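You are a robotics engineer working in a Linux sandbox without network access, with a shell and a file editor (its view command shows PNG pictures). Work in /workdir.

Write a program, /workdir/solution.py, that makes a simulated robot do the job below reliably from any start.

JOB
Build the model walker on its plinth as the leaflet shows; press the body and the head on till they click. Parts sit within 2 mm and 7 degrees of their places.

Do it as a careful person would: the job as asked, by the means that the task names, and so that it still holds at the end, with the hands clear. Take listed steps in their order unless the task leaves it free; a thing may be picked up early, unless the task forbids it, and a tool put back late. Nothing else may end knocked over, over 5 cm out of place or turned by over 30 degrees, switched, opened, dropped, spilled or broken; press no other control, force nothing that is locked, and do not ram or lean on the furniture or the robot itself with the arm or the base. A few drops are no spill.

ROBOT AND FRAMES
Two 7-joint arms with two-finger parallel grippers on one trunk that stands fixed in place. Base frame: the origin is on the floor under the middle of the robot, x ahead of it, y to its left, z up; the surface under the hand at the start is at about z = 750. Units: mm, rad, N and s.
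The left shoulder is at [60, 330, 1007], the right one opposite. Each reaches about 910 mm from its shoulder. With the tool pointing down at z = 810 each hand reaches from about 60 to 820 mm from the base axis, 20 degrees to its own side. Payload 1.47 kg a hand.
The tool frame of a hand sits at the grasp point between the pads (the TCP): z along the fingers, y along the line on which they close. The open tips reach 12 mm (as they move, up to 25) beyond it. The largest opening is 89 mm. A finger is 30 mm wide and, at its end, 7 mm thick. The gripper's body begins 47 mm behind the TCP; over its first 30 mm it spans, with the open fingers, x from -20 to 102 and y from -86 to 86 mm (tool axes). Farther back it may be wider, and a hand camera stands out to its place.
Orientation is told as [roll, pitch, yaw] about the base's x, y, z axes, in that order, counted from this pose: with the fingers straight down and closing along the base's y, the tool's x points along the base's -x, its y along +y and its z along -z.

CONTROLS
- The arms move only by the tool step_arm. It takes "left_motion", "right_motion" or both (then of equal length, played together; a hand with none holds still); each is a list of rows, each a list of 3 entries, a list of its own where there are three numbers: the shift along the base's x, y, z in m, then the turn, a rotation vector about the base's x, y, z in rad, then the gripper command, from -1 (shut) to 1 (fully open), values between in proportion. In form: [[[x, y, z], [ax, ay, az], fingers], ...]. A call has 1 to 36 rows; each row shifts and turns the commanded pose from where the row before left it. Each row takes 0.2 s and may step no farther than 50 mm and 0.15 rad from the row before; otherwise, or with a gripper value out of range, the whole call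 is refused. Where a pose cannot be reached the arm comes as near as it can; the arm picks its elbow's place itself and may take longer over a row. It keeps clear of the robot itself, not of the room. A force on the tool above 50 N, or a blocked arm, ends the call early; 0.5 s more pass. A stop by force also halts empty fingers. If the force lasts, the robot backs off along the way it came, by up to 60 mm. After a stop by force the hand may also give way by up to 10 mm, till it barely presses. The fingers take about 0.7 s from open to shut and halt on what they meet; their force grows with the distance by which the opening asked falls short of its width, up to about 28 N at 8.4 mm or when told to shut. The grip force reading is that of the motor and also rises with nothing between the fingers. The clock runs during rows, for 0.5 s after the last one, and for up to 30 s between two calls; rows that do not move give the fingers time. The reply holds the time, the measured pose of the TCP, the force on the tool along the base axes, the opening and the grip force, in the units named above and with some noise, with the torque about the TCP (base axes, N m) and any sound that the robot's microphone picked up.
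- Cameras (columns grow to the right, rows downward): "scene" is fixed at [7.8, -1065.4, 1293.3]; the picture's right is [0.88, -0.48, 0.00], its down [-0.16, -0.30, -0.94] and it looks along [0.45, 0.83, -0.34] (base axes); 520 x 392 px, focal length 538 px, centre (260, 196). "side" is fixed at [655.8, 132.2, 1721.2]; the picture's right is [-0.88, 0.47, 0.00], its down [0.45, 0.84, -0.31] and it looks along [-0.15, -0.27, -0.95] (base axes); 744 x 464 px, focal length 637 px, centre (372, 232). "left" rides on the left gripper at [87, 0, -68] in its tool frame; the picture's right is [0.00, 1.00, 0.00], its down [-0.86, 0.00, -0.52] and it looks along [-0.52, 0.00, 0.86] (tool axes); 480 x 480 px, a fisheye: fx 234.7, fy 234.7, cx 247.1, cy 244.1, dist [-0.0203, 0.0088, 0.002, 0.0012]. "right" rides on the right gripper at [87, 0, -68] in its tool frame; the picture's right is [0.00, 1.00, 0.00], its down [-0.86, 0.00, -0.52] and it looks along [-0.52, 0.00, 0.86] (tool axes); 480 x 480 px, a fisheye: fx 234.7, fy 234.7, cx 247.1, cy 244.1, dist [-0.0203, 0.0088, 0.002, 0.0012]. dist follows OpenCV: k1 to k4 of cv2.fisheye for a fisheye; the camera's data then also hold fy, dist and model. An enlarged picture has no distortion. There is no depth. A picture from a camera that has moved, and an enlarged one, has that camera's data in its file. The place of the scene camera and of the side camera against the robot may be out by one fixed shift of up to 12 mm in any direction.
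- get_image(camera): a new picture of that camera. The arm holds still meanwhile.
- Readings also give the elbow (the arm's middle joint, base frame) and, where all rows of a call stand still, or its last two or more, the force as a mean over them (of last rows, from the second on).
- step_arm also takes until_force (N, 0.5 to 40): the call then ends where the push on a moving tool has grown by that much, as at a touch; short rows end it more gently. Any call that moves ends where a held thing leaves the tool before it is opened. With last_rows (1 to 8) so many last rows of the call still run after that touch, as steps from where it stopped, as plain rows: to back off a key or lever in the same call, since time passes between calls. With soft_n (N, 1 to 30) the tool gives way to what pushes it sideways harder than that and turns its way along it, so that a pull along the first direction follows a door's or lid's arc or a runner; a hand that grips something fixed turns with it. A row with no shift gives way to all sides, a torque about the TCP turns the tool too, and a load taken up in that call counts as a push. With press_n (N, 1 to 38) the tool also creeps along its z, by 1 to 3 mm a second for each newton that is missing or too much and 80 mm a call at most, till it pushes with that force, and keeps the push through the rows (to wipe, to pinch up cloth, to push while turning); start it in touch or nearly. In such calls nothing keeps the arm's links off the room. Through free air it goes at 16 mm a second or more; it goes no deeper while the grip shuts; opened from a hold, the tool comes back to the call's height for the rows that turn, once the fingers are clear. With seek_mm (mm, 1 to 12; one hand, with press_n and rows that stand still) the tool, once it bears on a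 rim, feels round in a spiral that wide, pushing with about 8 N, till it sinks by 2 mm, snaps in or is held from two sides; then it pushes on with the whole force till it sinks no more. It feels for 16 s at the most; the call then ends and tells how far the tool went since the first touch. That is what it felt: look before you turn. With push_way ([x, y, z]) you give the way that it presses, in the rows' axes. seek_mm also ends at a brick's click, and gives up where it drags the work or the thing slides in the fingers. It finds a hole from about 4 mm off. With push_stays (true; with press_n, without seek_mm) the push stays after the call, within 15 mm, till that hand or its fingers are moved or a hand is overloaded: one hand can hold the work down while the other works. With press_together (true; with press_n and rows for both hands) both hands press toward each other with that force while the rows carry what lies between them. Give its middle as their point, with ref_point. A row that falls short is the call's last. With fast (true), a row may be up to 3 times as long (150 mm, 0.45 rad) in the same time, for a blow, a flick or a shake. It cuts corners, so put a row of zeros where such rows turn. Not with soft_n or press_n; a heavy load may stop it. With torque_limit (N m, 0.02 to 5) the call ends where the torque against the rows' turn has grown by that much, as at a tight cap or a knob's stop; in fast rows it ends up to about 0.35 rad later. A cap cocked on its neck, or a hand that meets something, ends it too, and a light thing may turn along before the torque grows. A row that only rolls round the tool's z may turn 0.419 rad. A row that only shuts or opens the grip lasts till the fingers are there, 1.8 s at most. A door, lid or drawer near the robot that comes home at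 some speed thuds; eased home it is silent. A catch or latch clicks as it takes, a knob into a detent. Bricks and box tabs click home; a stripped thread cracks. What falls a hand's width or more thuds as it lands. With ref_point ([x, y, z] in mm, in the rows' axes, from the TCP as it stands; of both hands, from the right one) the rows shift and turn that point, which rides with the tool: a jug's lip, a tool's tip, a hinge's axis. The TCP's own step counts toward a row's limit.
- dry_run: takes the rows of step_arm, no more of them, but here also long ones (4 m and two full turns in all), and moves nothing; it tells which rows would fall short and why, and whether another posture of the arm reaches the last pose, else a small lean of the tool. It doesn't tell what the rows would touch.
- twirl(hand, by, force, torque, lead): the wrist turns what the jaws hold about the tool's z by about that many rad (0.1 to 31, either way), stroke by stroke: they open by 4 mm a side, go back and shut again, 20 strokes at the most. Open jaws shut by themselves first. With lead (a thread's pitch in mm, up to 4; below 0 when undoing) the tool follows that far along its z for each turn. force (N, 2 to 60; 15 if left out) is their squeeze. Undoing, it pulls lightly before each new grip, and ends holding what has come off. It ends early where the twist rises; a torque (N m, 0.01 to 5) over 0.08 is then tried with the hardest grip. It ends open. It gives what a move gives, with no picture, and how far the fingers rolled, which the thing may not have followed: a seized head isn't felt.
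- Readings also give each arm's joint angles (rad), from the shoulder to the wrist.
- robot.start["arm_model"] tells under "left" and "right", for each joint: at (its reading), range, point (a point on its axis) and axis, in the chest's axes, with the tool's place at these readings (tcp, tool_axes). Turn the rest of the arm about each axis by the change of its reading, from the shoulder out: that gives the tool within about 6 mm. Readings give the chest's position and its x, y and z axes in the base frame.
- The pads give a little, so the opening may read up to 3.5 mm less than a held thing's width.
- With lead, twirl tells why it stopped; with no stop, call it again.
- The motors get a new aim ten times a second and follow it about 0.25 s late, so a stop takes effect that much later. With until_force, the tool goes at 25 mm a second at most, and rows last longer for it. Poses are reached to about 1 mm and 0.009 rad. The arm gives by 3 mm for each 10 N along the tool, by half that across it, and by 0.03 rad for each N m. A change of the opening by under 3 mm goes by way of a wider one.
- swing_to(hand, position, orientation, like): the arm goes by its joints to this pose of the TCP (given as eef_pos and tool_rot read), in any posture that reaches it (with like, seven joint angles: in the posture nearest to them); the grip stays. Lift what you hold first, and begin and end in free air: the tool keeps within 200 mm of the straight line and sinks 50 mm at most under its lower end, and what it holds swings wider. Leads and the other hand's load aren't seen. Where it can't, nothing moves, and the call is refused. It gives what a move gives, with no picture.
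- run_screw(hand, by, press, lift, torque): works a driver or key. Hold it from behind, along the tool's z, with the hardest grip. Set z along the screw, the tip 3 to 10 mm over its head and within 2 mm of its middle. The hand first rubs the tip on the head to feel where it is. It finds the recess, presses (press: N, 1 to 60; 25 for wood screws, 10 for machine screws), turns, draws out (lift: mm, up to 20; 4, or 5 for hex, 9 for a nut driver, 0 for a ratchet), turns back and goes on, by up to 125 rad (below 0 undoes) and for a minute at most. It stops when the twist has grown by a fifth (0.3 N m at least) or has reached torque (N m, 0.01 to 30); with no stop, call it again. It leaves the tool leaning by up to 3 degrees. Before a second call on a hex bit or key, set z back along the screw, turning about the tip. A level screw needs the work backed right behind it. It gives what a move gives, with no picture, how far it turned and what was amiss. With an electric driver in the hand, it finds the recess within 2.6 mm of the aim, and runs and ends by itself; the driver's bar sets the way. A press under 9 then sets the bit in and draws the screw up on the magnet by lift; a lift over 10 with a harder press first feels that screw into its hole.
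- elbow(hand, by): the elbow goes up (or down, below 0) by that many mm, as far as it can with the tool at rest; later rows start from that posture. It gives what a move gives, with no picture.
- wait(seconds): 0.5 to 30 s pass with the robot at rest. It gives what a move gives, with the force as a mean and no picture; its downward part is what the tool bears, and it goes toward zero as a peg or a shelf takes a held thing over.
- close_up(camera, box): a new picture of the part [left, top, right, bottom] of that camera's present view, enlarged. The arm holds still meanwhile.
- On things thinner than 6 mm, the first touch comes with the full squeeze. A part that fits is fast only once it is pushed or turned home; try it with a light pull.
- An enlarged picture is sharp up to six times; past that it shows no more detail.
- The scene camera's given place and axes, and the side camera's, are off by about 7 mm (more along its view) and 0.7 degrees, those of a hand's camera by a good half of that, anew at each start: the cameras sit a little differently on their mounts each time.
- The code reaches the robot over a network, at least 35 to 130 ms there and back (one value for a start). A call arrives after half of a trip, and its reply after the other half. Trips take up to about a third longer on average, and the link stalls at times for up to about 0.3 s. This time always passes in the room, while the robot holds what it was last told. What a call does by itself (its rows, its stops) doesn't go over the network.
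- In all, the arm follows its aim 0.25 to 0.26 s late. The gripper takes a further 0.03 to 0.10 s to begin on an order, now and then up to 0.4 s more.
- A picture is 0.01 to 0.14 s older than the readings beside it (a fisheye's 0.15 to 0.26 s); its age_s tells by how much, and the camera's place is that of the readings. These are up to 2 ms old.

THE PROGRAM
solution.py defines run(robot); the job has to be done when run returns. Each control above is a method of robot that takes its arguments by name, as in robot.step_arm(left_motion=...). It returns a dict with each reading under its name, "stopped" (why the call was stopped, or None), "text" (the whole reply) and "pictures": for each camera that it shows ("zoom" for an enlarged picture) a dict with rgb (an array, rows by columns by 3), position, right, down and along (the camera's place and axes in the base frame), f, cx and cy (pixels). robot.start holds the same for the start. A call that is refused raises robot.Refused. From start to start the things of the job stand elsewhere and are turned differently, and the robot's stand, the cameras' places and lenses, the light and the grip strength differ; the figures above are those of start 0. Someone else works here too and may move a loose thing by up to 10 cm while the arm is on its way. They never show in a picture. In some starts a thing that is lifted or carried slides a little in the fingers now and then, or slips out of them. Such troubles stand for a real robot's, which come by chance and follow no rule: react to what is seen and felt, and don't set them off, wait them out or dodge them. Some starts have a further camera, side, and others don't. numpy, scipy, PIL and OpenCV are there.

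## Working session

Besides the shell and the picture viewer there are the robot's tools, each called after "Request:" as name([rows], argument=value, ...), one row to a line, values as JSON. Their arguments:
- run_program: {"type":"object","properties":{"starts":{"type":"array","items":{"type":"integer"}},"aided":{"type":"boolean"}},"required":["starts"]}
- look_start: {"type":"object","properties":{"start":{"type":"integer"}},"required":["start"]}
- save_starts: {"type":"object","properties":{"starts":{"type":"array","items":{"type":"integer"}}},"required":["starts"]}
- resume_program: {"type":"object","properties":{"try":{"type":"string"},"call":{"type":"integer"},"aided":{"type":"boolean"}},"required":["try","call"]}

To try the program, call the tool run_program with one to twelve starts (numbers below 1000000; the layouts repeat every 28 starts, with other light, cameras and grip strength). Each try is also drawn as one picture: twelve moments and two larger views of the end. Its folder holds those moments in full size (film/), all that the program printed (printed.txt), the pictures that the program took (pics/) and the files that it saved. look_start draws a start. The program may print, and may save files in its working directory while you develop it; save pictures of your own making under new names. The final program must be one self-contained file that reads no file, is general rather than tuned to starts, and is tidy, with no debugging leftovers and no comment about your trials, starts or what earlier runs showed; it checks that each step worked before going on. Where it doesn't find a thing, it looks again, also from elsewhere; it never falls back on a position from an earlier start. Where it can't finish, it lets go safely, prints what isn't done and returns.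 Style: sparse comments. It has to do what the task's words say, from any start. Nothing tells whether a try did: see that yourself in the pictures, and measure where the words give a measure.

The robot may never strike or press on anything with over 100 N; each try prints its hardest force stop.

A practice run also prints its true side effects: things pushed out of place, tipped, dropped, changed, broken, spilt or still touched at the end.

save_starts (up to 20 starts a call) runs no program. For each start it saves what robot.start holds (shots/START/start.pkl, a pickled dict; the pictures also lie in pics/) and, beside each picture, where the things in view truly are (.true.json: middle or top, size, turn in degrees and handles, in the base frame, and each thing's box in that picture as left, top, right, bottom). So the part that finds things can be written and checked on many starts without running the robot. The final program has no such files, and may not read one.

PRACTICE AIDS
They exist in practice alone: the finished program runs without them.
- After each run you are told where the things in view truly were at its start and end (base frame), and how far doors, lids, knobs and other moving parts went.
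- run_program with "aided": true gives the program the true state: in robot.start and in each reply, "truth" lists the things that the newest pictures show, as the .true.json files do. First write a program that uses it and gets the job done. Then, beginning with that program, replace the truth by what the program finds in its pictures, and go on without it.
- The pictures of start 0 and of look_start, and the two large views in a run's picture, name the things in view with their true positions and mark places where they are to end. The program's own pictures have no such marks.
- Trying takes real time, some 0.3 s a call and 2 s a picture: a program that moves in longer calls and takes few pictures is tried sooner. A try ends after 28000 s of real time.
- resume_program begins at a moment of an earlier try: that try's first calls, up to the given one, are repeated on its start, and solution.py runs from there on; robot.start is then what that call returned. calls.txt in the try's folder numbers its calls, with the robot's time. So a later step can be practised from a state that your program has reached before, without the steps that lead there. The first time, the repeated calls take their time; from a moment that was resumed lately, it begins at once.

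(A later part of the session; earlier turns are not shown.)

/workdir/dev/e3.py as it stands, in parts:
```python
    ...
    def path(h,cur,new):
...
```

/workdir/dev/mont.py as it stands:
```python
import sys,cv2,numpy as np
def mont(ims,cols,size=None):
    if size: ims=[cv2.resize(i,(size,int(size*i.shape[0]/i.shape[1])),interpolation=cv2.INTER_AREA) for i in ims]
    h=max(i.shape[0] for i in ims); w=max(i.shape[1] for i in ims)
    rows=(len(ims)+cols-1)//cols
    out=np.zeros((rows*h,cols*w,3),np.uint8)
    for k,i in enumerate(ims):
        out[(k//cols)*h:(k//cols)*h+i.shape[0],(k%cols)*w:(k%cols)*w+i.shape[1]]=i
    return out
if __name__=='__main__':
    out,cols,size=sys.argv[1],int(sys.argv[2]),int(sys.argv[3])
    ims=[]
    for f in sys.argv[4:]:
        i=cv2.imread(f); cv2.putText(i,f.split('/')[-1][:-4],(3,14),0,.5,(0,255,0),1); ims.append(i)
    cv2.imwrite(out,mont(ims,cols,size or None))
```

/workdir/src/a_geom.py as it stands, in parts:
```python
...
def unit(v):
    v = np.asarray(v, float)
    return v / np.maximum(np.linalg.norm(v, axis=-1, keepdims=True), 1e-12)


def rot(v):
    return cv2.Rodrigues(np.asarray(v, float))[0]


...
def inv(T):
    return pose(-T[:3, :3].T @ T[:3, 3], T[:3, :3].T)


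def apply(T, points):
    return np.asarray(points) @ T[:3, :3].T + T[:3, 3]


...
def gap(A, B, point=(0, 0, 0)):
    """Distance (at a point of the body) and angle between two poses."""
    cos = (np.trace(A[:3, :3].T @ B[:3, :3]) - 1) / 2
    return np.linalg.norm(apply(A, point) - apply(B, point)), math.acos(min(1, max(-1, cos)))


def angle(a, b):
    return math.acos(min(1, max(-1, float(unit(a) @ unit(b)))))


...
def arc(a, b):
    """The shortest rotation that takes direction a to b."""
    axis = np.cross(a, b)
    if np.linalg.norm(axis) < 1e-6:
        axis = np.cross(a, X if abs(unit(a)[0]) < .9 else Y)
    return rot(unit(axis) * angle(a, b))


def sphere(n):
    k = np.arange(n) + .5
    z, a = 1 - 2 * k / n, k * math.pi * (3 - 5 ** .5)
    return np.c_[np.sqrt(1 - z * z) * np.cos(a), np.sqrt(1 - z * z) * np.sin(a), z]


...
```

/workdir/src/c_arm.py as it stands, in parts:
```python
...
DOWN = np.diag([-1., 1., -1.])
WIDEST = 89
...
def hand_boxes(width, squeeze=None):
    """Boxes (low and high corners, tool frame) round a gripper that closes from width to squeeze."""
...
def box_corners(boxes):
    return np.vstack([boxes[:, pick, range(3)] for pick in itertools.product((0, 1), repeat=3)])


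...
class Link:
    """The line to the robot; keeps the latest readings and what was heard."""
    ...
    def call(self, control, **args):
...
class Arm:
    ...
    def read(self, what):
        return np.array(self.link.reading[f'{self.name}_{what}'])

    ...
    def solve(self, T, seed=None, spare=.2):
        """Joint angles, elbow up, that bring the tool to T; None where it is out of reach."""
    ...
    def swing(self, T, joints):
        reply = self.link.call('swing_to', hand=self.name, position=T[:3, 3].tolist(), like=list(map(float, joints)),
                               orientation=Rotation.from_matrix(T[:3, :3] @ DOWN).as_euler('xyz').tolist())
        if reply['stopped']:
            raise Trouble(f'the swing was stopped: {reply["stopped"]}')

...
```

```bash
cd /workdir
cat > src/d_eyes.py <<'EOF'


# ---------------------------------------------------------------- cameras

def camera_pose(picture):
    U, _, V = np.linalg.svd(np.array([picture[k] for k in ('right', 'down', 'along')], float).T)
    return pose(picture['position'], U @ V)


def through_lens(lens, points, zoom=1.):
    """Pixels of points that are given in a camera's own axes."""
    if 'dist' in lens:
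        r = np.hypot(points[..., 0], points[..., 1]) + 1e-9
        off_axis = np.arctan2(r, points[..., 2])
        scale = off_axis * np.polyval(np.r_[lens['dist'][::-1], 1], off_axis ** 2) / r
    else:
        scale = 1 / np.maximum(points[..., 2], 1e-3)
    return points[..., :2] * scale[..., None] * lens['f'] * zoom + (lens['cx'], lens['cy'])


def hidden_by_hand(tool, opening, origin, points):
    """Whether a gripper stands between its own camera and these points."""
    boxes = hand_boxes(opening)[:10] + np.array([-1, 1])[:, None] * (.7, .3, .7)
    start = apply(inv(tool), origin)
    way = apply(inv(tool), points) - start + 1e-9
    enter, leave = 0, 1
    for k in range(3):
        a, b = ((boxes[:, end, k, None] - start[k]) / way[:, k] for end in (0, 1))
        enter, leave = np.maximum(enter, np.minimum(a, b)), np.minimum(leave, np.maximum(a, b))
    return (enter < leave).any(0)


class Eye:
    """A hand camera, with what has been learnt of how it truly sits."""

    def __init__(self, arm):
        self.arm = arm
        self.lens = arm.link.robot.start['pictures'][arm.name]
        self.mount = inv(arm.pose) @ camera_pose(self.lens)
        self.error, self.zoom, self.white = np.eye(4), 1., np.full(3, 200.)
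        self.doubt = 6.

    def at(self, tool):
        return tool @ self.mount @ self.error

    def sees(self, tool, point, size, opening=WIDEST):
        camera = self.at(tool)
        rim = point + sphere(8) * size / 2
        return (angle(point - camera[:3, 3], camera[:3, 2]) < .9
                and not hidden_by_hand(tool, opening, camera[:3, 3], rim).any())

    def glance(self):
        reply = self.arm.link.call('get_image', camera=self.arm.name)
        return View(self, reply['pictures'][self.arm.name], self.arm.pose, self.arm.opening)

    def look(self, point, size):
        """An enlarged picture that just takes in a ball of this size."""
        rim = apply(inv(self.at(self.arm.pose)), point + sphere(60) * size / 2)
        uv = through_lens(self.lens, rim)
        middle, half = np.clip((uv.min(0) + uv.max(0)) / 2, 12, 468), np.ptp(uv, axis=0) / 2
        half = np.maximum(half * (1 - .3 * min(1, angle(rim.mean(0), Z) ** 2)), 12)
        frame = np.clip(np.r_[middle - half, middle + half], 0, 480).round()
        reply = self.arm.link.call('close_up', camera=self.arm.name, box=[int(v) for v in frame])
        return View(self, reply['pictures']['zoom'], self.arm.pose, self.arm.opening)


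class View:
    def __init__(self, eye, picture, tool, opening):
        self.eye, self.lens, self.tool, self.opening = eye, picture, tool, opening
        self.given, self.rgb = camera_pose(picture), np.asarray(picture['rgb'], np.uint8)

    @property
    def pose(self):
        return self.given @ self.eye.error

    @property
    def origin(self):
        return self.pose[:3, 3]

    def project(self, points):
        return through_lens(self.lens, apply(inv(self.pose), points), self.eye.zoom)

    def grain(self, point):
        """The size of a pixel at a point."""
        across = arc(Z, point - self.origin).T[:2]
        return 1 / max(np.linalg.norm(self.project(point + across) - self.project(point), axis=1).min(), .05)

    def covers(self, points):
        uv = self.project(points)
        inside = ((uv > 2) & (uv < np.array(self.rgb.shape[1::-1]) - 3)).all(1)
        inside &= unit(points - self.origin) @ self.pose[:3, 2] > .5
        return inside & ~hidden_by_hand(self.tool, self.opening, self.origin, points)

    def sample(self, points, blur=0.):
        """The picture's colours at a two-dimensional array of points, the board being white."""
        image = self.rgb.astype(np.float32)
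        if blur > .4:
            image = cv2.GaussianBlur(image, (0, 0), blur)
        uv = self.project(points).astype(np.float32)
        return cv2.remap(image, uv[..., 0], uv[..., 1], cv2.INTER_LINEAR, borderMode=cv2.BORDER_REPLICATE) / self.eye.white
EOF
cat > dev/collect.py <<'EOF'
import sys,json; sys.path.insert(0,'/workdir/dev')
NAME={'display plinth':'plinth','walker leg':'leg','walker hip block':'hip','walker body':'body','engine pack':'engine','claw arm':'claw','drill arm':'drill','walker head':'head'}
def run(robot):
    L=Link(robot); A={h:Arm(L,h) for h in('left','right')}; E={h:Eye(A[h]) for h in A}; meta=[]; TH={}
    def note(r):
        t=r.get('truth') or []
        for x in (t if isinstance(t,list) else t['things']): TH[(x['name'],tuple(x['centre']))]=x
    note(robot.start); call=L.call
    def spy(c,**k):
        r=call(c,**k); note(r); return r
    L.call=spy
    def look(h,point,size,tag):
        v=E[h].look(point,size) if size else E[h].glance()
        meta.append(dict(hand=h,tag=tag,point=list(map(float,point)),size=size,tool=v.tool.tolist(),opening=v.opening))
    def go(h,T): A[h].swing(T,A[h].solve(T))
    OV={h:pose([560,345*A[h].side,1125],rot(Z*-np.pi/2*A[h].side)@rot(-Y*.17)@DOWN) for h in A}
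    for h in A: go(h,OV[h])
    for h in A: look(h,np.zeros(3),0,'glance')
    parts=[t for t in TH.values() if t['name'] in NAME]
    for h in A:
        for t in parts: look(h,np.array(t['centre']),190 if 'plinth' in t['name'] else 125,'part')
    P=np.array([t['centre'] for t in parts if 'plinth' in t['name']][0]); rng=np.random.default_rng()
    bx=[t['centre'][0] for t in TH.values() if 'board' in t['name']]; wall=(bx[0] if bx else 600)+130
    def options(h,P,n,lo,hi):
        a=A[h]; opts=[]; M=E[h].mount
        for i in range(n):
            R=rot(np.r_[rng.normal(0,.3,2),0])@rot(Z*rng.uniform(-3.14,3.14))@DOWN
            d=R@M[:3,:3]@unit([rng.uniform(-.4,.4),rng.uniform(-.5,0),1]); D=rng.uniform(lo,hi)
            T=pose(P-d*D-R@M[:3,3],R); C=apply(T,np.vstack([box_corners(hand_boxes(89)),[0,0,-300]]))
            if d[2]<-.55 and C[:,2].min()>880 and (C[:,0]-.55*(C[:,2]-750)).max()<wall-30 and (C[:,1]*a.side).min()>-230 and a.solve(T) is not None: opts.append((T,d,D))
        return opts
    for h in A:
        a=A[h]; opts=options(h,P,500,230,420)
        done=[(a.pose,unit(P-E[h].at(a.pose)[:3,3]))]; ch=[]
        for k in range(4):
            T,d,D=max(opts,key=lambda o:min(gap(o[0],T)[1]+angle(o[1],d) for T,d in done)-o[2]/300); done.append((T,d)); ch.append(T)
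        for T in sorted(ch,key=lambda T:a.solve(T)[6]):
            try: go(h,T); look(h,P,190,'calib')
            except Trouble as e: print(e)
        for t in parts:
            c=np.array(t['centre'])
            if c[1]*a.side>=0 and 'plinth' not in t['name']:
                o=options(h,c,80,200,300); q=a.read('joint angles')
                if o:
                    try: go(h,min(o,key=lambda o:o[2]/100+np.abs(a.solve(o[0])-q).max())[0]); look(h,c,100,'near')
                    except Trouble as e: print(e)
        go(h,OV[h])
    json.dump(dict(meta=meta,truth=list(TH.values())),open('meta.json','w'))
EOF
cat src/a_geom.py src/b_parts.py src/c_arm.py src/d_eyes.py dev/collect.py > solution.py
```

```text
(no output)
```

Request:
run_program(starts=[28,32,39], aided=true)

```text
start 28: the program ran to its end; ended at 59 s after 56 calls; force stops 0; side effects: none; picture: runs/014_start28/film.png
truly, at the start (base frame, mm): display plinth middle [541.0, 130.0, 775.0], turned 76.0 degrees; walker leg middle [689.0, -221.0, 792.0], turned -62.0 degrees; walker leg middle [674.0, -140.0, 792.0], turned 63.0 degrees; walker hip block middle [372.0, -290.0, 765.0], turned -94.0 degrees; engine pack middle [483.0, -30.0, 782.0], turned -170.0 degrees; claw arm middle [585.0, -242.0, 784.0], turned 48.0 degrees; drill arm middle [666.0, -304.0, 784.0], turned 13.0 degrees; walker body middle [486.0, -197.0, 785.0], turned -15.0 degrees; walker head middle [449.0, 29.0, 761.0], turned 83.0 degrees; cream project board middle [600.0, -79.0, 754.0], turned -90.0 degrees
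truly, at the end (base frame, mm): display plinth middle [541.0, 130.0, 775.0], turned 76.0 degrees; walker leg middle [689.0, -221.0, 792.0], turned -62.0 degrees; walker leg middle [674.0, -140.0, 792.0], turned 63.0 degrees; walker hip block middle [372.0, -290.0, 765.0], turned -94.0 degrees; engine pack middle [483.0, -30.0, 782.0], turned -170.0 degrees; claw arm middle [585.0, -242.0, 784.0], turned 48.0 degrees; drill arm middle [666.0, -304.0, 784.0], turned 13.0 degrees; walker body middle [486.0, -197.0, 785.0], turned -15.0 degrees; walker head middle [449.0, 29.0, 761.0], turned 83.0 degrees

start 32: the program ran to its end; ended at 55 s after 56 calls; force stops 0; side effects: none; picture: runs/014_start32/film.png
truly, at the start (base frame, mm): display plinth middle [538.0, -261.0, 773.0], turned -12.0 degrees; walker leg middle [729.0, -195.0, 792.0], turned 62.0 degrees; walker leg middle [667.0, -359.0, 783.0], turned -95.0 degrees; walker hip block middle [547.0, -40.0, 770.0], turned -105.0 degrees; engine pack middle [841.0, -6.0, 778.0], turned 41.0 degrees; claw arm middle [754.0, 130.0, 784.0], turned -79.0 degrees; drill arm middle [540.0, 28.0, 761.0], turned -1.0 degrees; walker body middle [591.0, 114.0, 785.0], turned 52.0 degrees; walker head middle [672.0, -267.0, 769.0], turned -105.0 degrees; cream project board middle [694.0, -74.0, 754.0], turned -91.0 degrees
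truly, at the end (base frame, mm): display plinth middle [538.0, -261.0, 773.0], turned -12.0 degrees; walker leg middle [729.0, -195.0, 792.0], turned 62.0 degrees; walker leg middle [667.0, -359.0, 783.0], turned -95.0 degrees; walker hip block middle [547.0, -40.0, 770.0], turned -105.0 degrees; engine pack middle [841.0, -6.0, 778.0], turned 41.0 degrees; claw arm middle [754.0, 130.0, 784.0], turned -79.0 degrees; drill arm middle [540.0, 28.0, 761.0], turned -1.0 degrees; walker body middle [591.0, 114.0, 785.0], turned 52.0 degrees; walker head middle [672.0, -267.0, 769.0], turned -105.0 degrees

start 39: the program ran to its end; ended at 59 s after 56 calls; force stops 0; side effects: none; picture: runs/014_start39/film.png
truly, at the start (base frame, mm): display plinth middle [480.0, 86.0, 775.0], turned -17.0 degrees; walker leg middle [620.0, 205.0, 792.0], turned -80.0 degrees; walker leg middle [563.0, -306.0, 783.0], turned -62.0 degrees; walker hip block middle [459.0, -188.0, 770.0], turned 82.0 degrees; engine pack middle [483.0, -69.0, 782.0], turned 35.0 degrees; claw arm middle [706.0, 215.0, 784.0], turned 134.0 degrees; drill arm middle [762.0, -149.0, 788.0], turned -68.0 degrees; walker body middle [552.0, -34.0, 785.0], turned 132.0 degrees; walker head middle [453.0, 281.0, 760.0], turned -13.0 degrees; cream project board middle [605.0, 0.0, 754.0], turned -90.0 degrees
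truly, at the end (base frame, mm): display plinth middle [480.0, 86.0, 775.0], turned -17.0 degrees; walker leg middle [620.0, 205.0, 792.0], turned -80.0 degrees; walker leg middle [563.0, -306.0, 783.0], turned -62.0 degrees; walker hip block middle [459.0, -188.0, 770.0], turned 82.0 degrees; engine pack middle [483.0, -69.0, 782.0], turned 35.0 degrees; claw arm middle [706.0, 215.0, 784.0], turned 134.0 degrees; drill arm middle [762.0, -149.0, 788.0], turned -68.0 degrees; walker body middle [552.0, -34.0, 785.0], turned 132.0 degrees; walker head middle [453.0, 281.0, 760.0], turned -13.0 degrees
```

```bash
cd /workdir; python3 dev/mont.py /tmp/m.png 7 190 $(ls runs/014_start39/pics/*.png | grep -v "000_" | head -42); python3 dev/mont.py /tmp/m2.png 3 440 $(ls runs/014_*/pics/00[3-4]_left.png runs/014_*/pics/00[3-4]_right.png)
```

```text
ls: cannot access 'runs/014_*/pics/00[3-4]_right.png': No such file or directory
```

View /tmp/m.png

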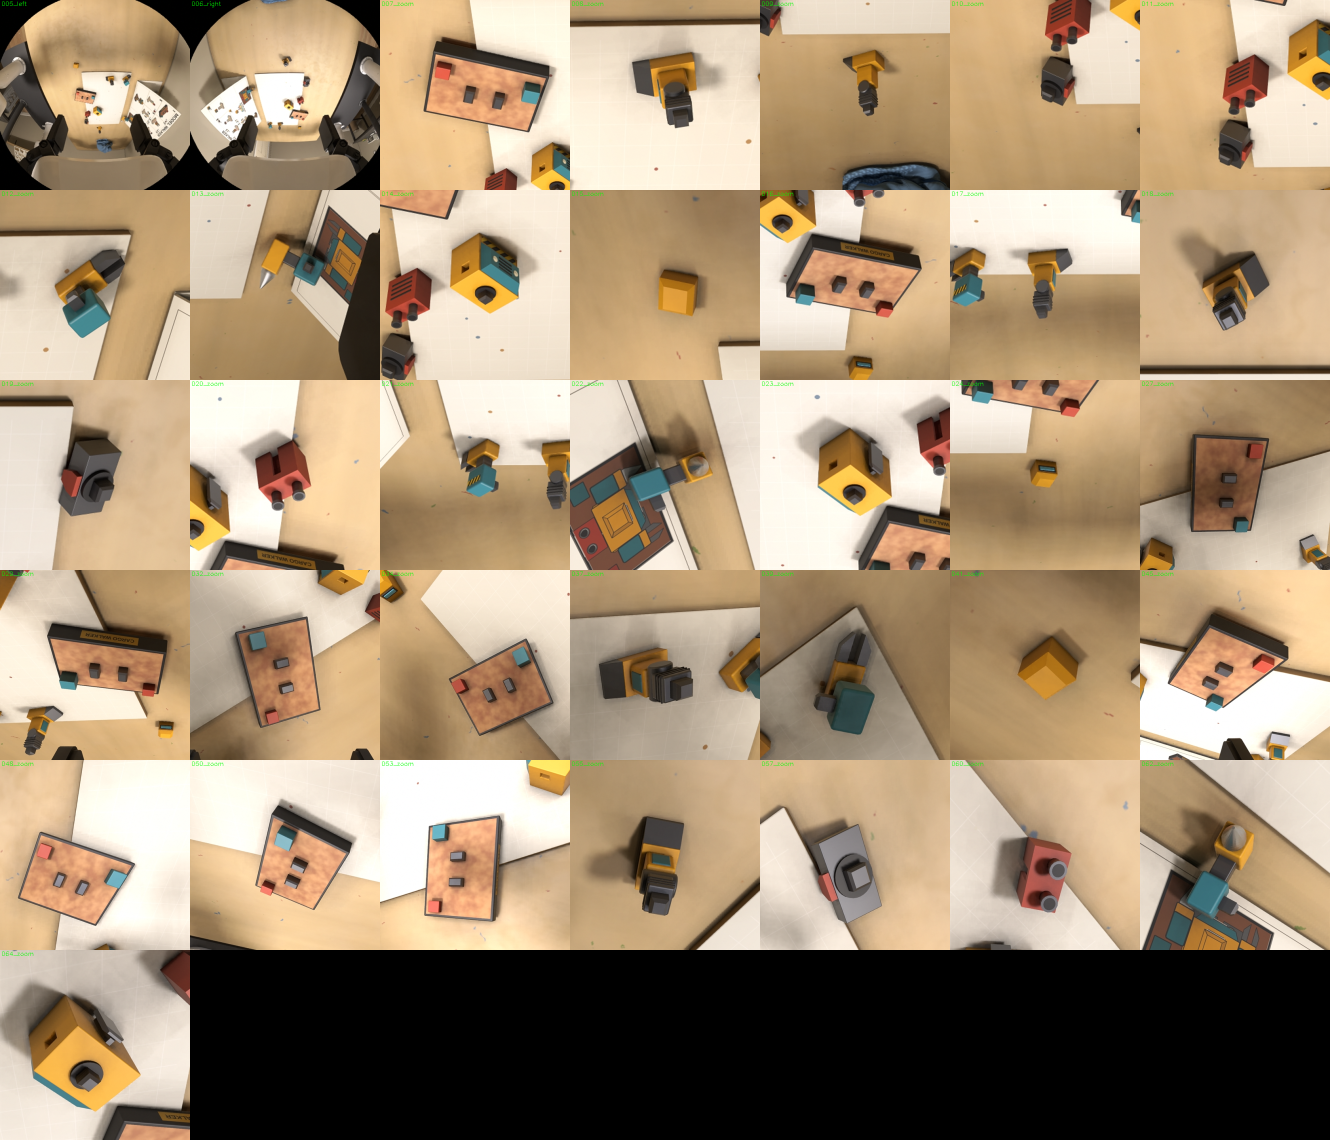

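View /tmp/m2.png

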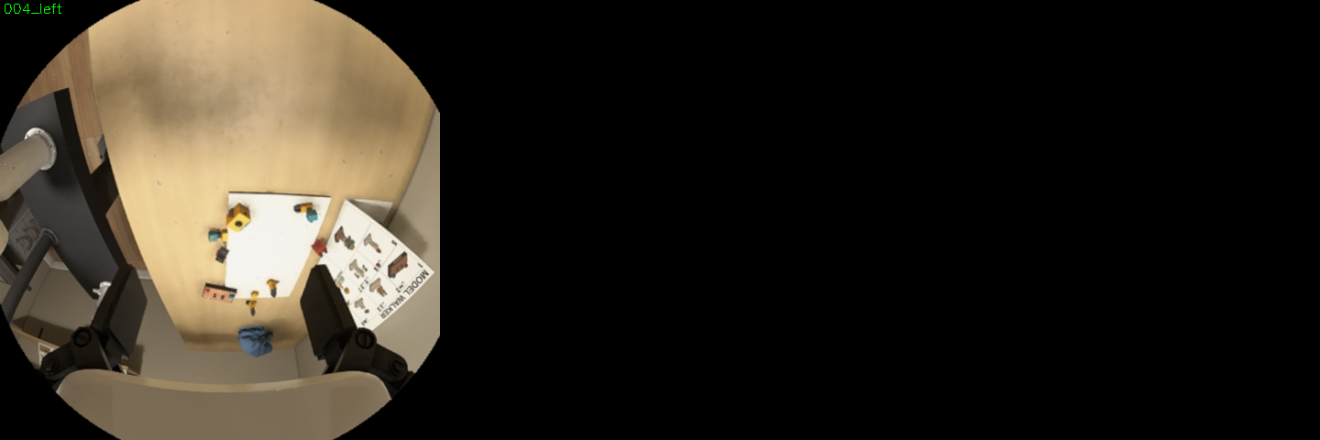

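Request:
run_program(starts=[33,34,35,36,37,38,40,41,42,43,44,45], aided=true)

```text
start 33: the program ran to its end; ended at 57 s after 56 calls; force stops 0; side effects: none; picture: runs/015_start33/film.png
truly, at the start (base frame, mm): display plinth middle [678.0, -55.0, 775.0], turned 36.0 degrees; walker leg middle [620.0, 271.0, 792.0], turned -139.0 degrees; walker leg middle [769.0, 210.0, 792.0], turned 92.0 degrees; walker hip block middle [519.0, 139.0, 771.0], turned -172.0 degrees; engine pack middle [494.0, 82.0, 773.0], turned 70.0 degrees; claw arm middle [771.0, -153.0, 784.0], turned 96.0 degrees; drill arm middle [617.0, -220.0, 775.0], turned 121.0 degrees; walker body middle [714.0, 298.0, 782.0], turned -17.0 degrees; walker head middle [688.0, 225.0, 769.0], turned -101.0 degrees
truly, at the end (base frame, mm): display plinth middle [678.0, -55.0, 775.0], turned 36.0 degrees; walker leg middle [620.0, 271.0, 792.0], turned -139.0 degrees; walker leg middle [769.0, 210.0, 792.0], turned 92.0 degrees; walker hip block middle [519.0, 139.0, 771.0], turned -172.0 degrees; engine pack middle [494.0, 82.0, 773.0], turned 70.0 degrees; claw arm middle [771.0, -153.0, 784.0], turned 96.0 degrees; drill arm middle [617.0, -220.0, 775.0], turned 121.0 degrees; walker body middle [714.0, 298.0, 782.0], turned -17.0 degrees; walker head middle [688.0, 225.0, 769.0], turned -101.0 degrees

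start 34: the program ran to its end; ended at 55 s after 56 calls; force stops 0; side effects: none; picture: runs/015_start34/film.png
truly, at the start (base frame, mm): display plinth middle [501.0, -91.0, 775.0], turned -92.0 degrees; walker leg middle [595.0, 56.0, 792.0], turned 6.0 degrees; walker leg middle [420.0, -328.0, 783.0], turned 52.0 degrees; walker hip block middle [672.0, -158.0, 774.0], turned 120.0 degrees; engine pack middle [630.0, 4.0, 782.0], turned -1.0 degrees; claw arm middle [690.0, 65.0, 784.0], turned -46.0 degrees; drill arm middle [580.0, -259.0, 784.0], turned -119.0 degrees; walker body middle [673.0, -84.0, 785.0], turned 106.0 degrees; walker head middle [582.0, -354.0, 769.0], turned -90.0 degrees; cream project board middle [588.0, -119.0, 754.0], turned -92.0 degrees
truly, at the end (base frame, mm): display plinth middle [501.0, -91.0, 775.0], turned -92.0 degrees; walker leg middle [595.0, 56.0, 792.0], turned 6.0 degrees; walker leg middle [420.0, -328.0, 783.0], turned 52.0 degrees; walker hip block middle [672.0, -158.0, 774.0], turned 120.0 degrees; engine pack middle [630.0, 4.0, 782.0], turned -1.0 degrees; claw arm middle [690.0, 65.0, 784.0], turned -46.0 degrees; drill arm middle [580.0, -259.0, 784.0], turned -119.0 degrees; walker body middle [673.0, -84.0, 785.0], turned 106.0 degrees; walker head middle [582.0, -354.0, 769.0], turned -90.0 degrees; cream project board middle [588.0, -119.0, 754.0], turned -92.0 degrees

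start 35: the program ran to its end; ended at 54 s after 56 calls; force stops 0; side effects: none; picture: runs/015_start35/film.png
truly, at the start (base frame, mm): display plinth middle [663.0, -45.0, 775.0], turned 154.0 degrees; walker leg middle [667.0, 80.0, 792.0], turned -90.0 degrees; walker leg middle [549.0, -300.0, 792.0], turned 89.0 degrees; walker hip block middle [650.0, -366.0, 774.0], turned 90.0 degrees; engine pack middle [701.0, -204.0, 782.0], turned -15.0 degrees; claw arm middle [511.0, -29.0, 784.0], turned 44.0 degrees; drill arm middle [430.0, -390.0, 775.0], turned 57.0 degrees; walker body middle [499.0, -203.0, 785.0], turned -7.0 degrees; walker head middle [645.0, -244.0, 769.0], turned -4.0 degrees; cream project board middle [620.0, -151.0, 754.0], turned -92.0 degrees
truly, at the end (base frame, mm): display plinth middle [663.0, -45.0, 775.0], turned 154.0 degrees; walker leg middle [667.0, 80.0, 792.0], turned -90.0 degrees; walker leg middle [549.0, -300.0, 792.0], turned 89.0 degrees; walker hip block middle [650.0, -366.0, 774.0], turned 90.0 degrees; engine pack middle [701.0, -204.0, 782.0], turned -15.0 degrees; claw arm middle [511.0, -29.0, 784.0], turned 44.0 degrees; drill arm middle [430.0, -390.0, 775.0], turned 57.0 degrees; walker body middle [499.0, -203.0, 785.0], turned -7.0 degrees; walker head middle [645.0, -244.0, 769.0], turned -4.0 degrees; cream project board middle [620.0, -151.0, 754.0], turned -92.0 degrees

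start 36: the program ran to its end; ended at 60 s after 56 calls; force stops 0; side effects: none; picture: runs/015_start36/film.png
truly, at the start (base frame, mm): display plinth middle [441.0, 10.0, 771.0], turned 84.0 degrees; walker leg middle [519.0, 197.0, 792.0], turned -16.0 degrees; walker leg middle [562.0, -10.0, 792.0], turned 168.0 degrees; walker hip block middle [496.0, -157.0, 774.0], turned 1.0 degrees; engine pack middle [569.0, 263.0, 773.0], turned -58.0 degrees; claw arm middle [386.0, 146.0, 775.0], turned 169.0 degrees; drill arm middle [641.0, -288.0, 775.0], turned 166.0 degrees; walker body middle [618.0, 156.0, 785.0], turned 89.0 degrees; walker head middle [464.0, 215.0, 765.0], turned -89.0 degrees; cream project board middle [607.0, -19.0, 754.0], turned -90.0 degrees
truly, at the end (base frame, mm): display plinth middle [441.0, 10.0, 771.0], turned 84.0 degrees; walker leg middle [519.0, 197.0, 792.0], turned -16.0 degrees; walker leg middle [562.0, -10.0, 792.0], turned 168.0 degrees; walker hip block middle [496.0, -157.0, 774.0], turned 1.0 degrees; engine pack middle [569.0, 263.0, 773.0], turned -58.0 degrees; claw arm middle [386.0, 146.0, 775.0], turned 169.0 degrees; drill arm middle [641.0, -288.0, 775.0], turned 166.0 degrees; walker body middle [618.0, 156.0, 785.0], turned 89.0 degrees; walker head middle [464.0, 215.0, 765.0], turned -89.0 degrees

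start 37: the program ran to its end; ended at 56 s after 56 calls; force stops 0; side effects: none; picture: runs/015_start37/film.png
truly, at the start (base frame, mm): display plinth middle [738.0, -108.0, 775.0], turned -171.0 degrees; walker leg middle [648.0, 133.0, 792.0], turned -108.0 degrees; walker leg middle [676.0, -207.0, 792.0], turned 80.0 degrees; walker hip block middle [694.0, -17.0, 774.0], turned -170.0 degrees; engine pack middle [560.0, 211.0, 782.0], turned 177.0 degrees; claw arm middle [619.0, 90.0, 784.0], turned -91.0 degrees; drill arm middle [628.0, -136.0, 784.0], turned 171.0 degrees; walker body middle [765.0, 203.0, 785.0], turned -12.0 degrees; walker head middle [690.0, 200.0, 769.0], turned 65.0 degrees; cream project board middle [656.0, 3.0, 754.0], turned -94.0 degrees
truly, at the end (base frame, mm): display plinth middle [738.0, -108.0, 775.0], turned -171.0 degrees; walker leg middle [648.0, 133.0, 792.0], turned -108.0 degrees; walker leg middle [676.0, -207.0, 792.0], turned 80.0 degrees; walker hip block middle [694.0, -17.0, 774.0], turned -170.0 degrees; engine pack middle [560.0, 211.0, 782.0], turned 177.0 degrees; claw arm middle [619.0, 90.0, 784.0], turned -91.0 degrees; drill arm middle [628.0, -136.0, 784.0], turned 171.0 degrees; walker body middle [765.0, 203.0, 785.0], turned -12.0 degrees; walker head middle [690.0, 200.0, 769.0], turned 65.0 degrees

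start 38: the program ran to its end; ended at 53 s after 56 calls; force stops 0; side effects: none; picture: runs/015_start38/film.png
truly, at the start (base frame, mm): display plinth middle [597.0, 142.0, 775.0], turned 64.0 degrees; walker leg middle [531.0, -245.0, 792.0], turned -54.0 degrees; walker leg middle [635.0, -223.0, 792.0], turned 77.0 degrees; walker hip block middle [647.0, -117.0, 774.0], turned 46.0 degrees; engine pack middle [486.0, 66.0, 773.0], turned 18.0 degrees; claw arm middle [744.0, -162.0, 784.0], turned 57.0 degrees; drill arm middle [544.0, -125.0, 784.0], turned 38.0 degrees; walker body middle [674.0, -336.0, 785.0], turned 28.0 degrees; walker head middle [614.0, -14.0, 769.0], turned -61.0 degrees
truly, at the end (base frame, mm): display plinth middle [597.0, 142.0, 775.0], turned 64.0 degrees; walker leg middle [531.0, -245.0, 792.0], turned -54.0 degrees; walker leg middle [635.0, -223.0, 792.0], turned 77.0 degrees; walker hip block middle [647.0, -117.0, 774.0], turned 46.0 degrees; engine pack middle [486.0, 66.0, 773.0], turned 18.0 degrees; claw arm middle [744.0, -162.0, 784.0], turned 57.0 degrees; drill arm middle [544.0, -125.0, 784.0], turned 38.0 degrees; walker body middle [674.0, -336.0, 785.0], turned 28.0 degrees; walker head middle [614.0, -14.0, 769.0], turned -61.0 degrees

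start 40: the program ran to its end; ended at 62 s after 56 calls; force stops 0; side effects: none; picture: runs/015_start40/film.png
truly, at the start (base frame, mm): display plinth middle [509.0, 192.0, 775.0], turned 171.0 degrees; walker leg middle [497.0, -31.0, 792.0], turned 30.0 degrees; walker leg middle [685.0, -26.0, 792.0], turned 37.0 degrees; walker hip block middle [626.0, -115.0, 774.0], turned 141.0 degrees; engine pack middle [520.0, 277.0, 782.0], turned 113.0 degrees; claw arm middle [434.0, 9.0, 775.0], turned 163.0 degrees; drill arm middle [471.0, -237.0, 775.0], turned -98.0 degrees; walker body middle [557.0, -142.0, 785.0], turned -90.0 degrees; walker head middle [494.0, -107.0, 769.0], turned 104.0 degrees; cream project board middle [607.0, 36.0, 754.0], turned -90.0 degrees
truly, at the end (base frame, mm): display plinth middle [509.0, 192.0, 775.0], turned 171.0 degrees; walker leg middle [497.0, -31.0, 792.0], turned 30.0 degrees; walker leg middle [685.0, -26.0, 792.0], turned 37.0 degrees; walker hip block middle [626.0, -115.0, 774.0], turned 141.0 degrees; engine pack middle [520.0, 277.0, 782.0], turned 113.0 degrees; claw arm middle [434.0, 9.0, 775.0], turned 163.0 degrees; drill arm middle [471.0, -237.0, 775.0], turned -98.0 degrees; walker body middle [557.0, -142.0, 785.0], turned -90.0 degrees; walker head middle [494.0, -107.0, 769.0], turned 104.0 degrees

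start 41: the program ran to its end; ended at 57 s after 56 calls; force stops 0; side effects: none; picture: runs/015_start41/film.png
truly, at the start (base frame, mm): display plinth middle [464.0, 277.0, 773.0], turned 15.0 degrees; walker leg middle [459.0, -34.0, 783.0], turned -38.0 degrees; walker leg middle [578.0, -183.0, 792.0], turned -21.0 degrees; walker hip block middle [686.0, -197.0, 773.0], turned 113.0 degrees; engine pack middle [739.0, 205.0, 782.0], turned -130.0 degrees; claw arm middle [410.0, 176.0, 775.0], turned -101.0 degrees; drill arm middle [563.0, 161.0, 784.0], turned -132.0 degrees; walker body middle [713.0, -52.0, 785.0], turned -64.0 degrees; walker head middle [727.0, 77.0, 769.0], turned -51.0 degrees; cream project board middle [613.0, 53.0, 754.0], turned -91.0 degrees
truly, at the end (base frame, mm): display plinth middle [464.0, 277.0, 773.0], turned 15.0 degrees; walker leg middle [459.0, -34.0, 783.0], turned -38.0 degrees; walker leg middle [578.0, -183.0, 792.0], turned -21.0 degrees; walker hip block middle [686.0, -197.0, 773.0], turned 113.0 degrees; engine pack middle [739.0, 205.0, 782.0], turned -130.0 degrees; claw arm middle [410.0, 176.0, 775.0], turned -101.0 degrees; drill arm middle [563.0, 161.0, 784.0], turned -132.0 degrees; walker body middle [713.0, -52.0, 785.0], turned -64.0 degrees; walker head middle [727.0, 77.0, 769.0], turned -51.0 degrees

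start 42: the program ran to its end; ended at 58 s after 56 calls; force stops 0; side effects: none; picture: runs/015_start42/film.png
truly, at the start (base frame, mm): display plinth middle [570.0, -48.0, 775.0], turned -134.0 degrees; walker leg middle [536.0, 136.0, 792.0], turned 9.0 degrees; walker leg middle [648.0, 184.0, 792.0], turned 50.0 degrees; walker hip block middle [755.0, -202.0, 774.0], turned -155.0 degrees; engine pack middle [512.0, 88.0, 778.0], turned -178.0 degrees; claw arm middle [721.0, -94.0, 784.0], turned 44.0 degrees; drill arm middle [679.0, -206.0, 784.0], turned 169.0 degrees; walker body middle [742.0, 151.0, 785.0], turned 148.0 degrees; walker head middle [789.0, -128.0, 769.0], turned 87.0 degrees; cream project board middle [661.0, 3.0, 754.0], turned -90.0 degrees
truly, at the end (base frame, mm): display plinth middle [570.0, -48.0, 775.0], turned -134.0 degrees; walker leg middle [536.0, 136.0, 792.0], turned 9.0 degrees; walker leg middle [648.0, 184.0, 792.0], turned 50.0 degrees; walker hip block middle [755.0, -202.0, 774.0], turned -155.0 degrees; engine pack middle [512.0, 88.0, 778.0], turned -178.0 degrees; claw arm middle [721.0, -94.0, 784.0], turned 44.0 degrees; drill arm middle [679.0, -206.0, 784.0], turned 169.0 degrees; walker body middle [742.0, 151.0, 785.0], turned 148.0 degrees; walker head middle [789.0, -128.0, 769.0], turned 87.0 degrees

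start 43: the program ran to its end; ended at 57 s after 56 calls; force stops 0; side effects: none; picture: runs/015_start43/film.png
truly, at the start (base frame, mm): display plinth middle [571.0, -68.0, 775.0], turned 105.0 degrees; walker leg middle [432.0, 118.0, 783.0], turned -174.0 degrees; walker leg middle [425.0, -92.0, 761.0], turned 151.0 degrees; walker hip block middle [657.0, -351.0, 765.0], turned -76.0 degrees; engine pack middle [448.0, -38.0, 773.0], turned 64.0 degrees; claw arm middle [525.0, 209.0, 780.0], turned 28.0 degrees; drill arm middle [732.0, -112.0, 784.0], turned 49.0 degrees; walker body middle [666.0, 150.0, 785.0], turned 126.0 degrees; walker head middle [514.0, 34.0, 769.0], turned -161.0 degrees; cream project board middle [605.0, -50.0, 754.0], turned -90.0 degrees
truly, at the end (base frame, mm): display plinth middle [571.0, -68.0, 775.0], turned 105.0 degrees; walker leg middle [432.0, 118.0, 783.0], turned -174.0 degrees; walker leg middle [425.0, -92.0, 761.0], turned 151.0 degrees; walker hip block middle [657.0, -351.0, 765.0], turned -76.0 degrees; engine pack middle [448.0, -38.0, 773.0], turned 64.0 degrees; claw arm middle [525.0, 209.0, 780.0], turned 28.0 degrees; drill arm middle [732.0, -112.0, 784.0], turned 49.0 degrees; walker body middle [666.0, 150.0, 785.0], turned 126.0 degrees; walker head middle [514.0, 34.0, 769.0], turned -161.0 degrees

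start 44: the program ran to its end; ended at 57 s after 56 calls; force stops 0; side effects: none; picture: runs/015_start44/film.png
truly, at the start (base frame, mm): display plinth middle [584.0, -10.0, 775.0], turned -19.0 degrees; walker leg middle [438.0, -132.0, 783.0], turned 161.0 degrees; walker leg middle [646.0, -180.0, 792.0], turned 124.0 degrees; walker hip block middle [593.0, 103.0, 774.0], turned 134.0 degrees; engine pack middle [778.0, 131.0, 782.0], turned 22.0 degrees; claw arm middle [570.0, 273.0, 761.0], turned 78.0 degrees; drill arm middle [505.0, 152.0, 775.0], turned -160.0 degrees; walker body middle [773.0, -170.0, 785.0], turned 148.0 degrees; walker head middle [693.0, -237.0, 769.0], turned -155.0 degrees; cream project board middle [653.0, -4.0, 754.0], turned -90.0 degrees
truly, at the end (base frame, mm): display plinth middle [584.0, -10.0, 775.0], turned -19.0 degrees; walker leg middle [438.0, -132.0, 783.0], turned 161.0 degrees; walker leg middle [646.0, -180.0, 792.0], turned 124.0 degrees; walker hip block middle [593.0, 103.0, 774.0], turned 134.0 degrees; engine pack middle [778.0, 131.0, 782.0], turned 22.0 degrees; claw arm middle [570.0, 273.0, 761.0], turned 78.0 degrees; drill arm middle [505.0, 152.0, 775.0], turned -160.0 degrees; walker body middle [773.0, -170.0, 785.0], turned 148.0 degrees; walker head middle [693.0, -237.0, 769.0], turned -155.0 degrees

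start 45: the program ran to its end; ended at 58 s after 56 calls; force stops 0; side effects: none; picture: runs/015_start45/film.png
truly, at the start (base frame, mm): display plinth middle [494.0, 47.0, 775.0], turned -45.0 degrees; walker leg middle [377.0, -123.0, 783.0], turned 14.0 degrees; walker leg middle [351.0, 219.0, 783.0], turned 114.0 degrees; walker hip block middle [613.0, 42.0, 774.0], turned -79.0 degrees; engine pack middle [659.0, 225.0, 782.0], turned 170.0 degrees; claw arm middle [566.0, 346.0, 775.0], turned -36.0 degrees; drill arm middle [451.0, -238.0, 775.0], turned 65.0 degrees; walker body middle [611.0, -164.0, 785.0], turned -30.0 degrees; walker head middle [679.0, 177.0, 769.0], turned 94.0 degrees; cream project board middle [605.0, 50.0, 754.0], turned -90.0 degrees
truly, at the end (base frame, mm): display plinth middle [494.0, 47.0, 775.0], turned -45.0 degrees; walker leg middle [377.0, -123.0, 783.0], turned 14.0 degrees; walker leg middle [351.0, 219.0, 783.0], turned 114.0 degrees; walker hip block middle [613.0, 42.0, 774.0], turned -79.0 degrees; engine pack middle [659.0, 225.0, 782.0], turned 170.0 degrees; claw arm middle [566.0, 346.0, 775.0], turned -36.0 degrees; drill arm middle [451.0, -238.0, 775.0], turned 65.0 degrees; walker body middle [611.0, -164.0, 785.0], turned -30.0 degrees; walker head middle [679.0, 177.0, 769.0], turned 94.0 degrees
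```

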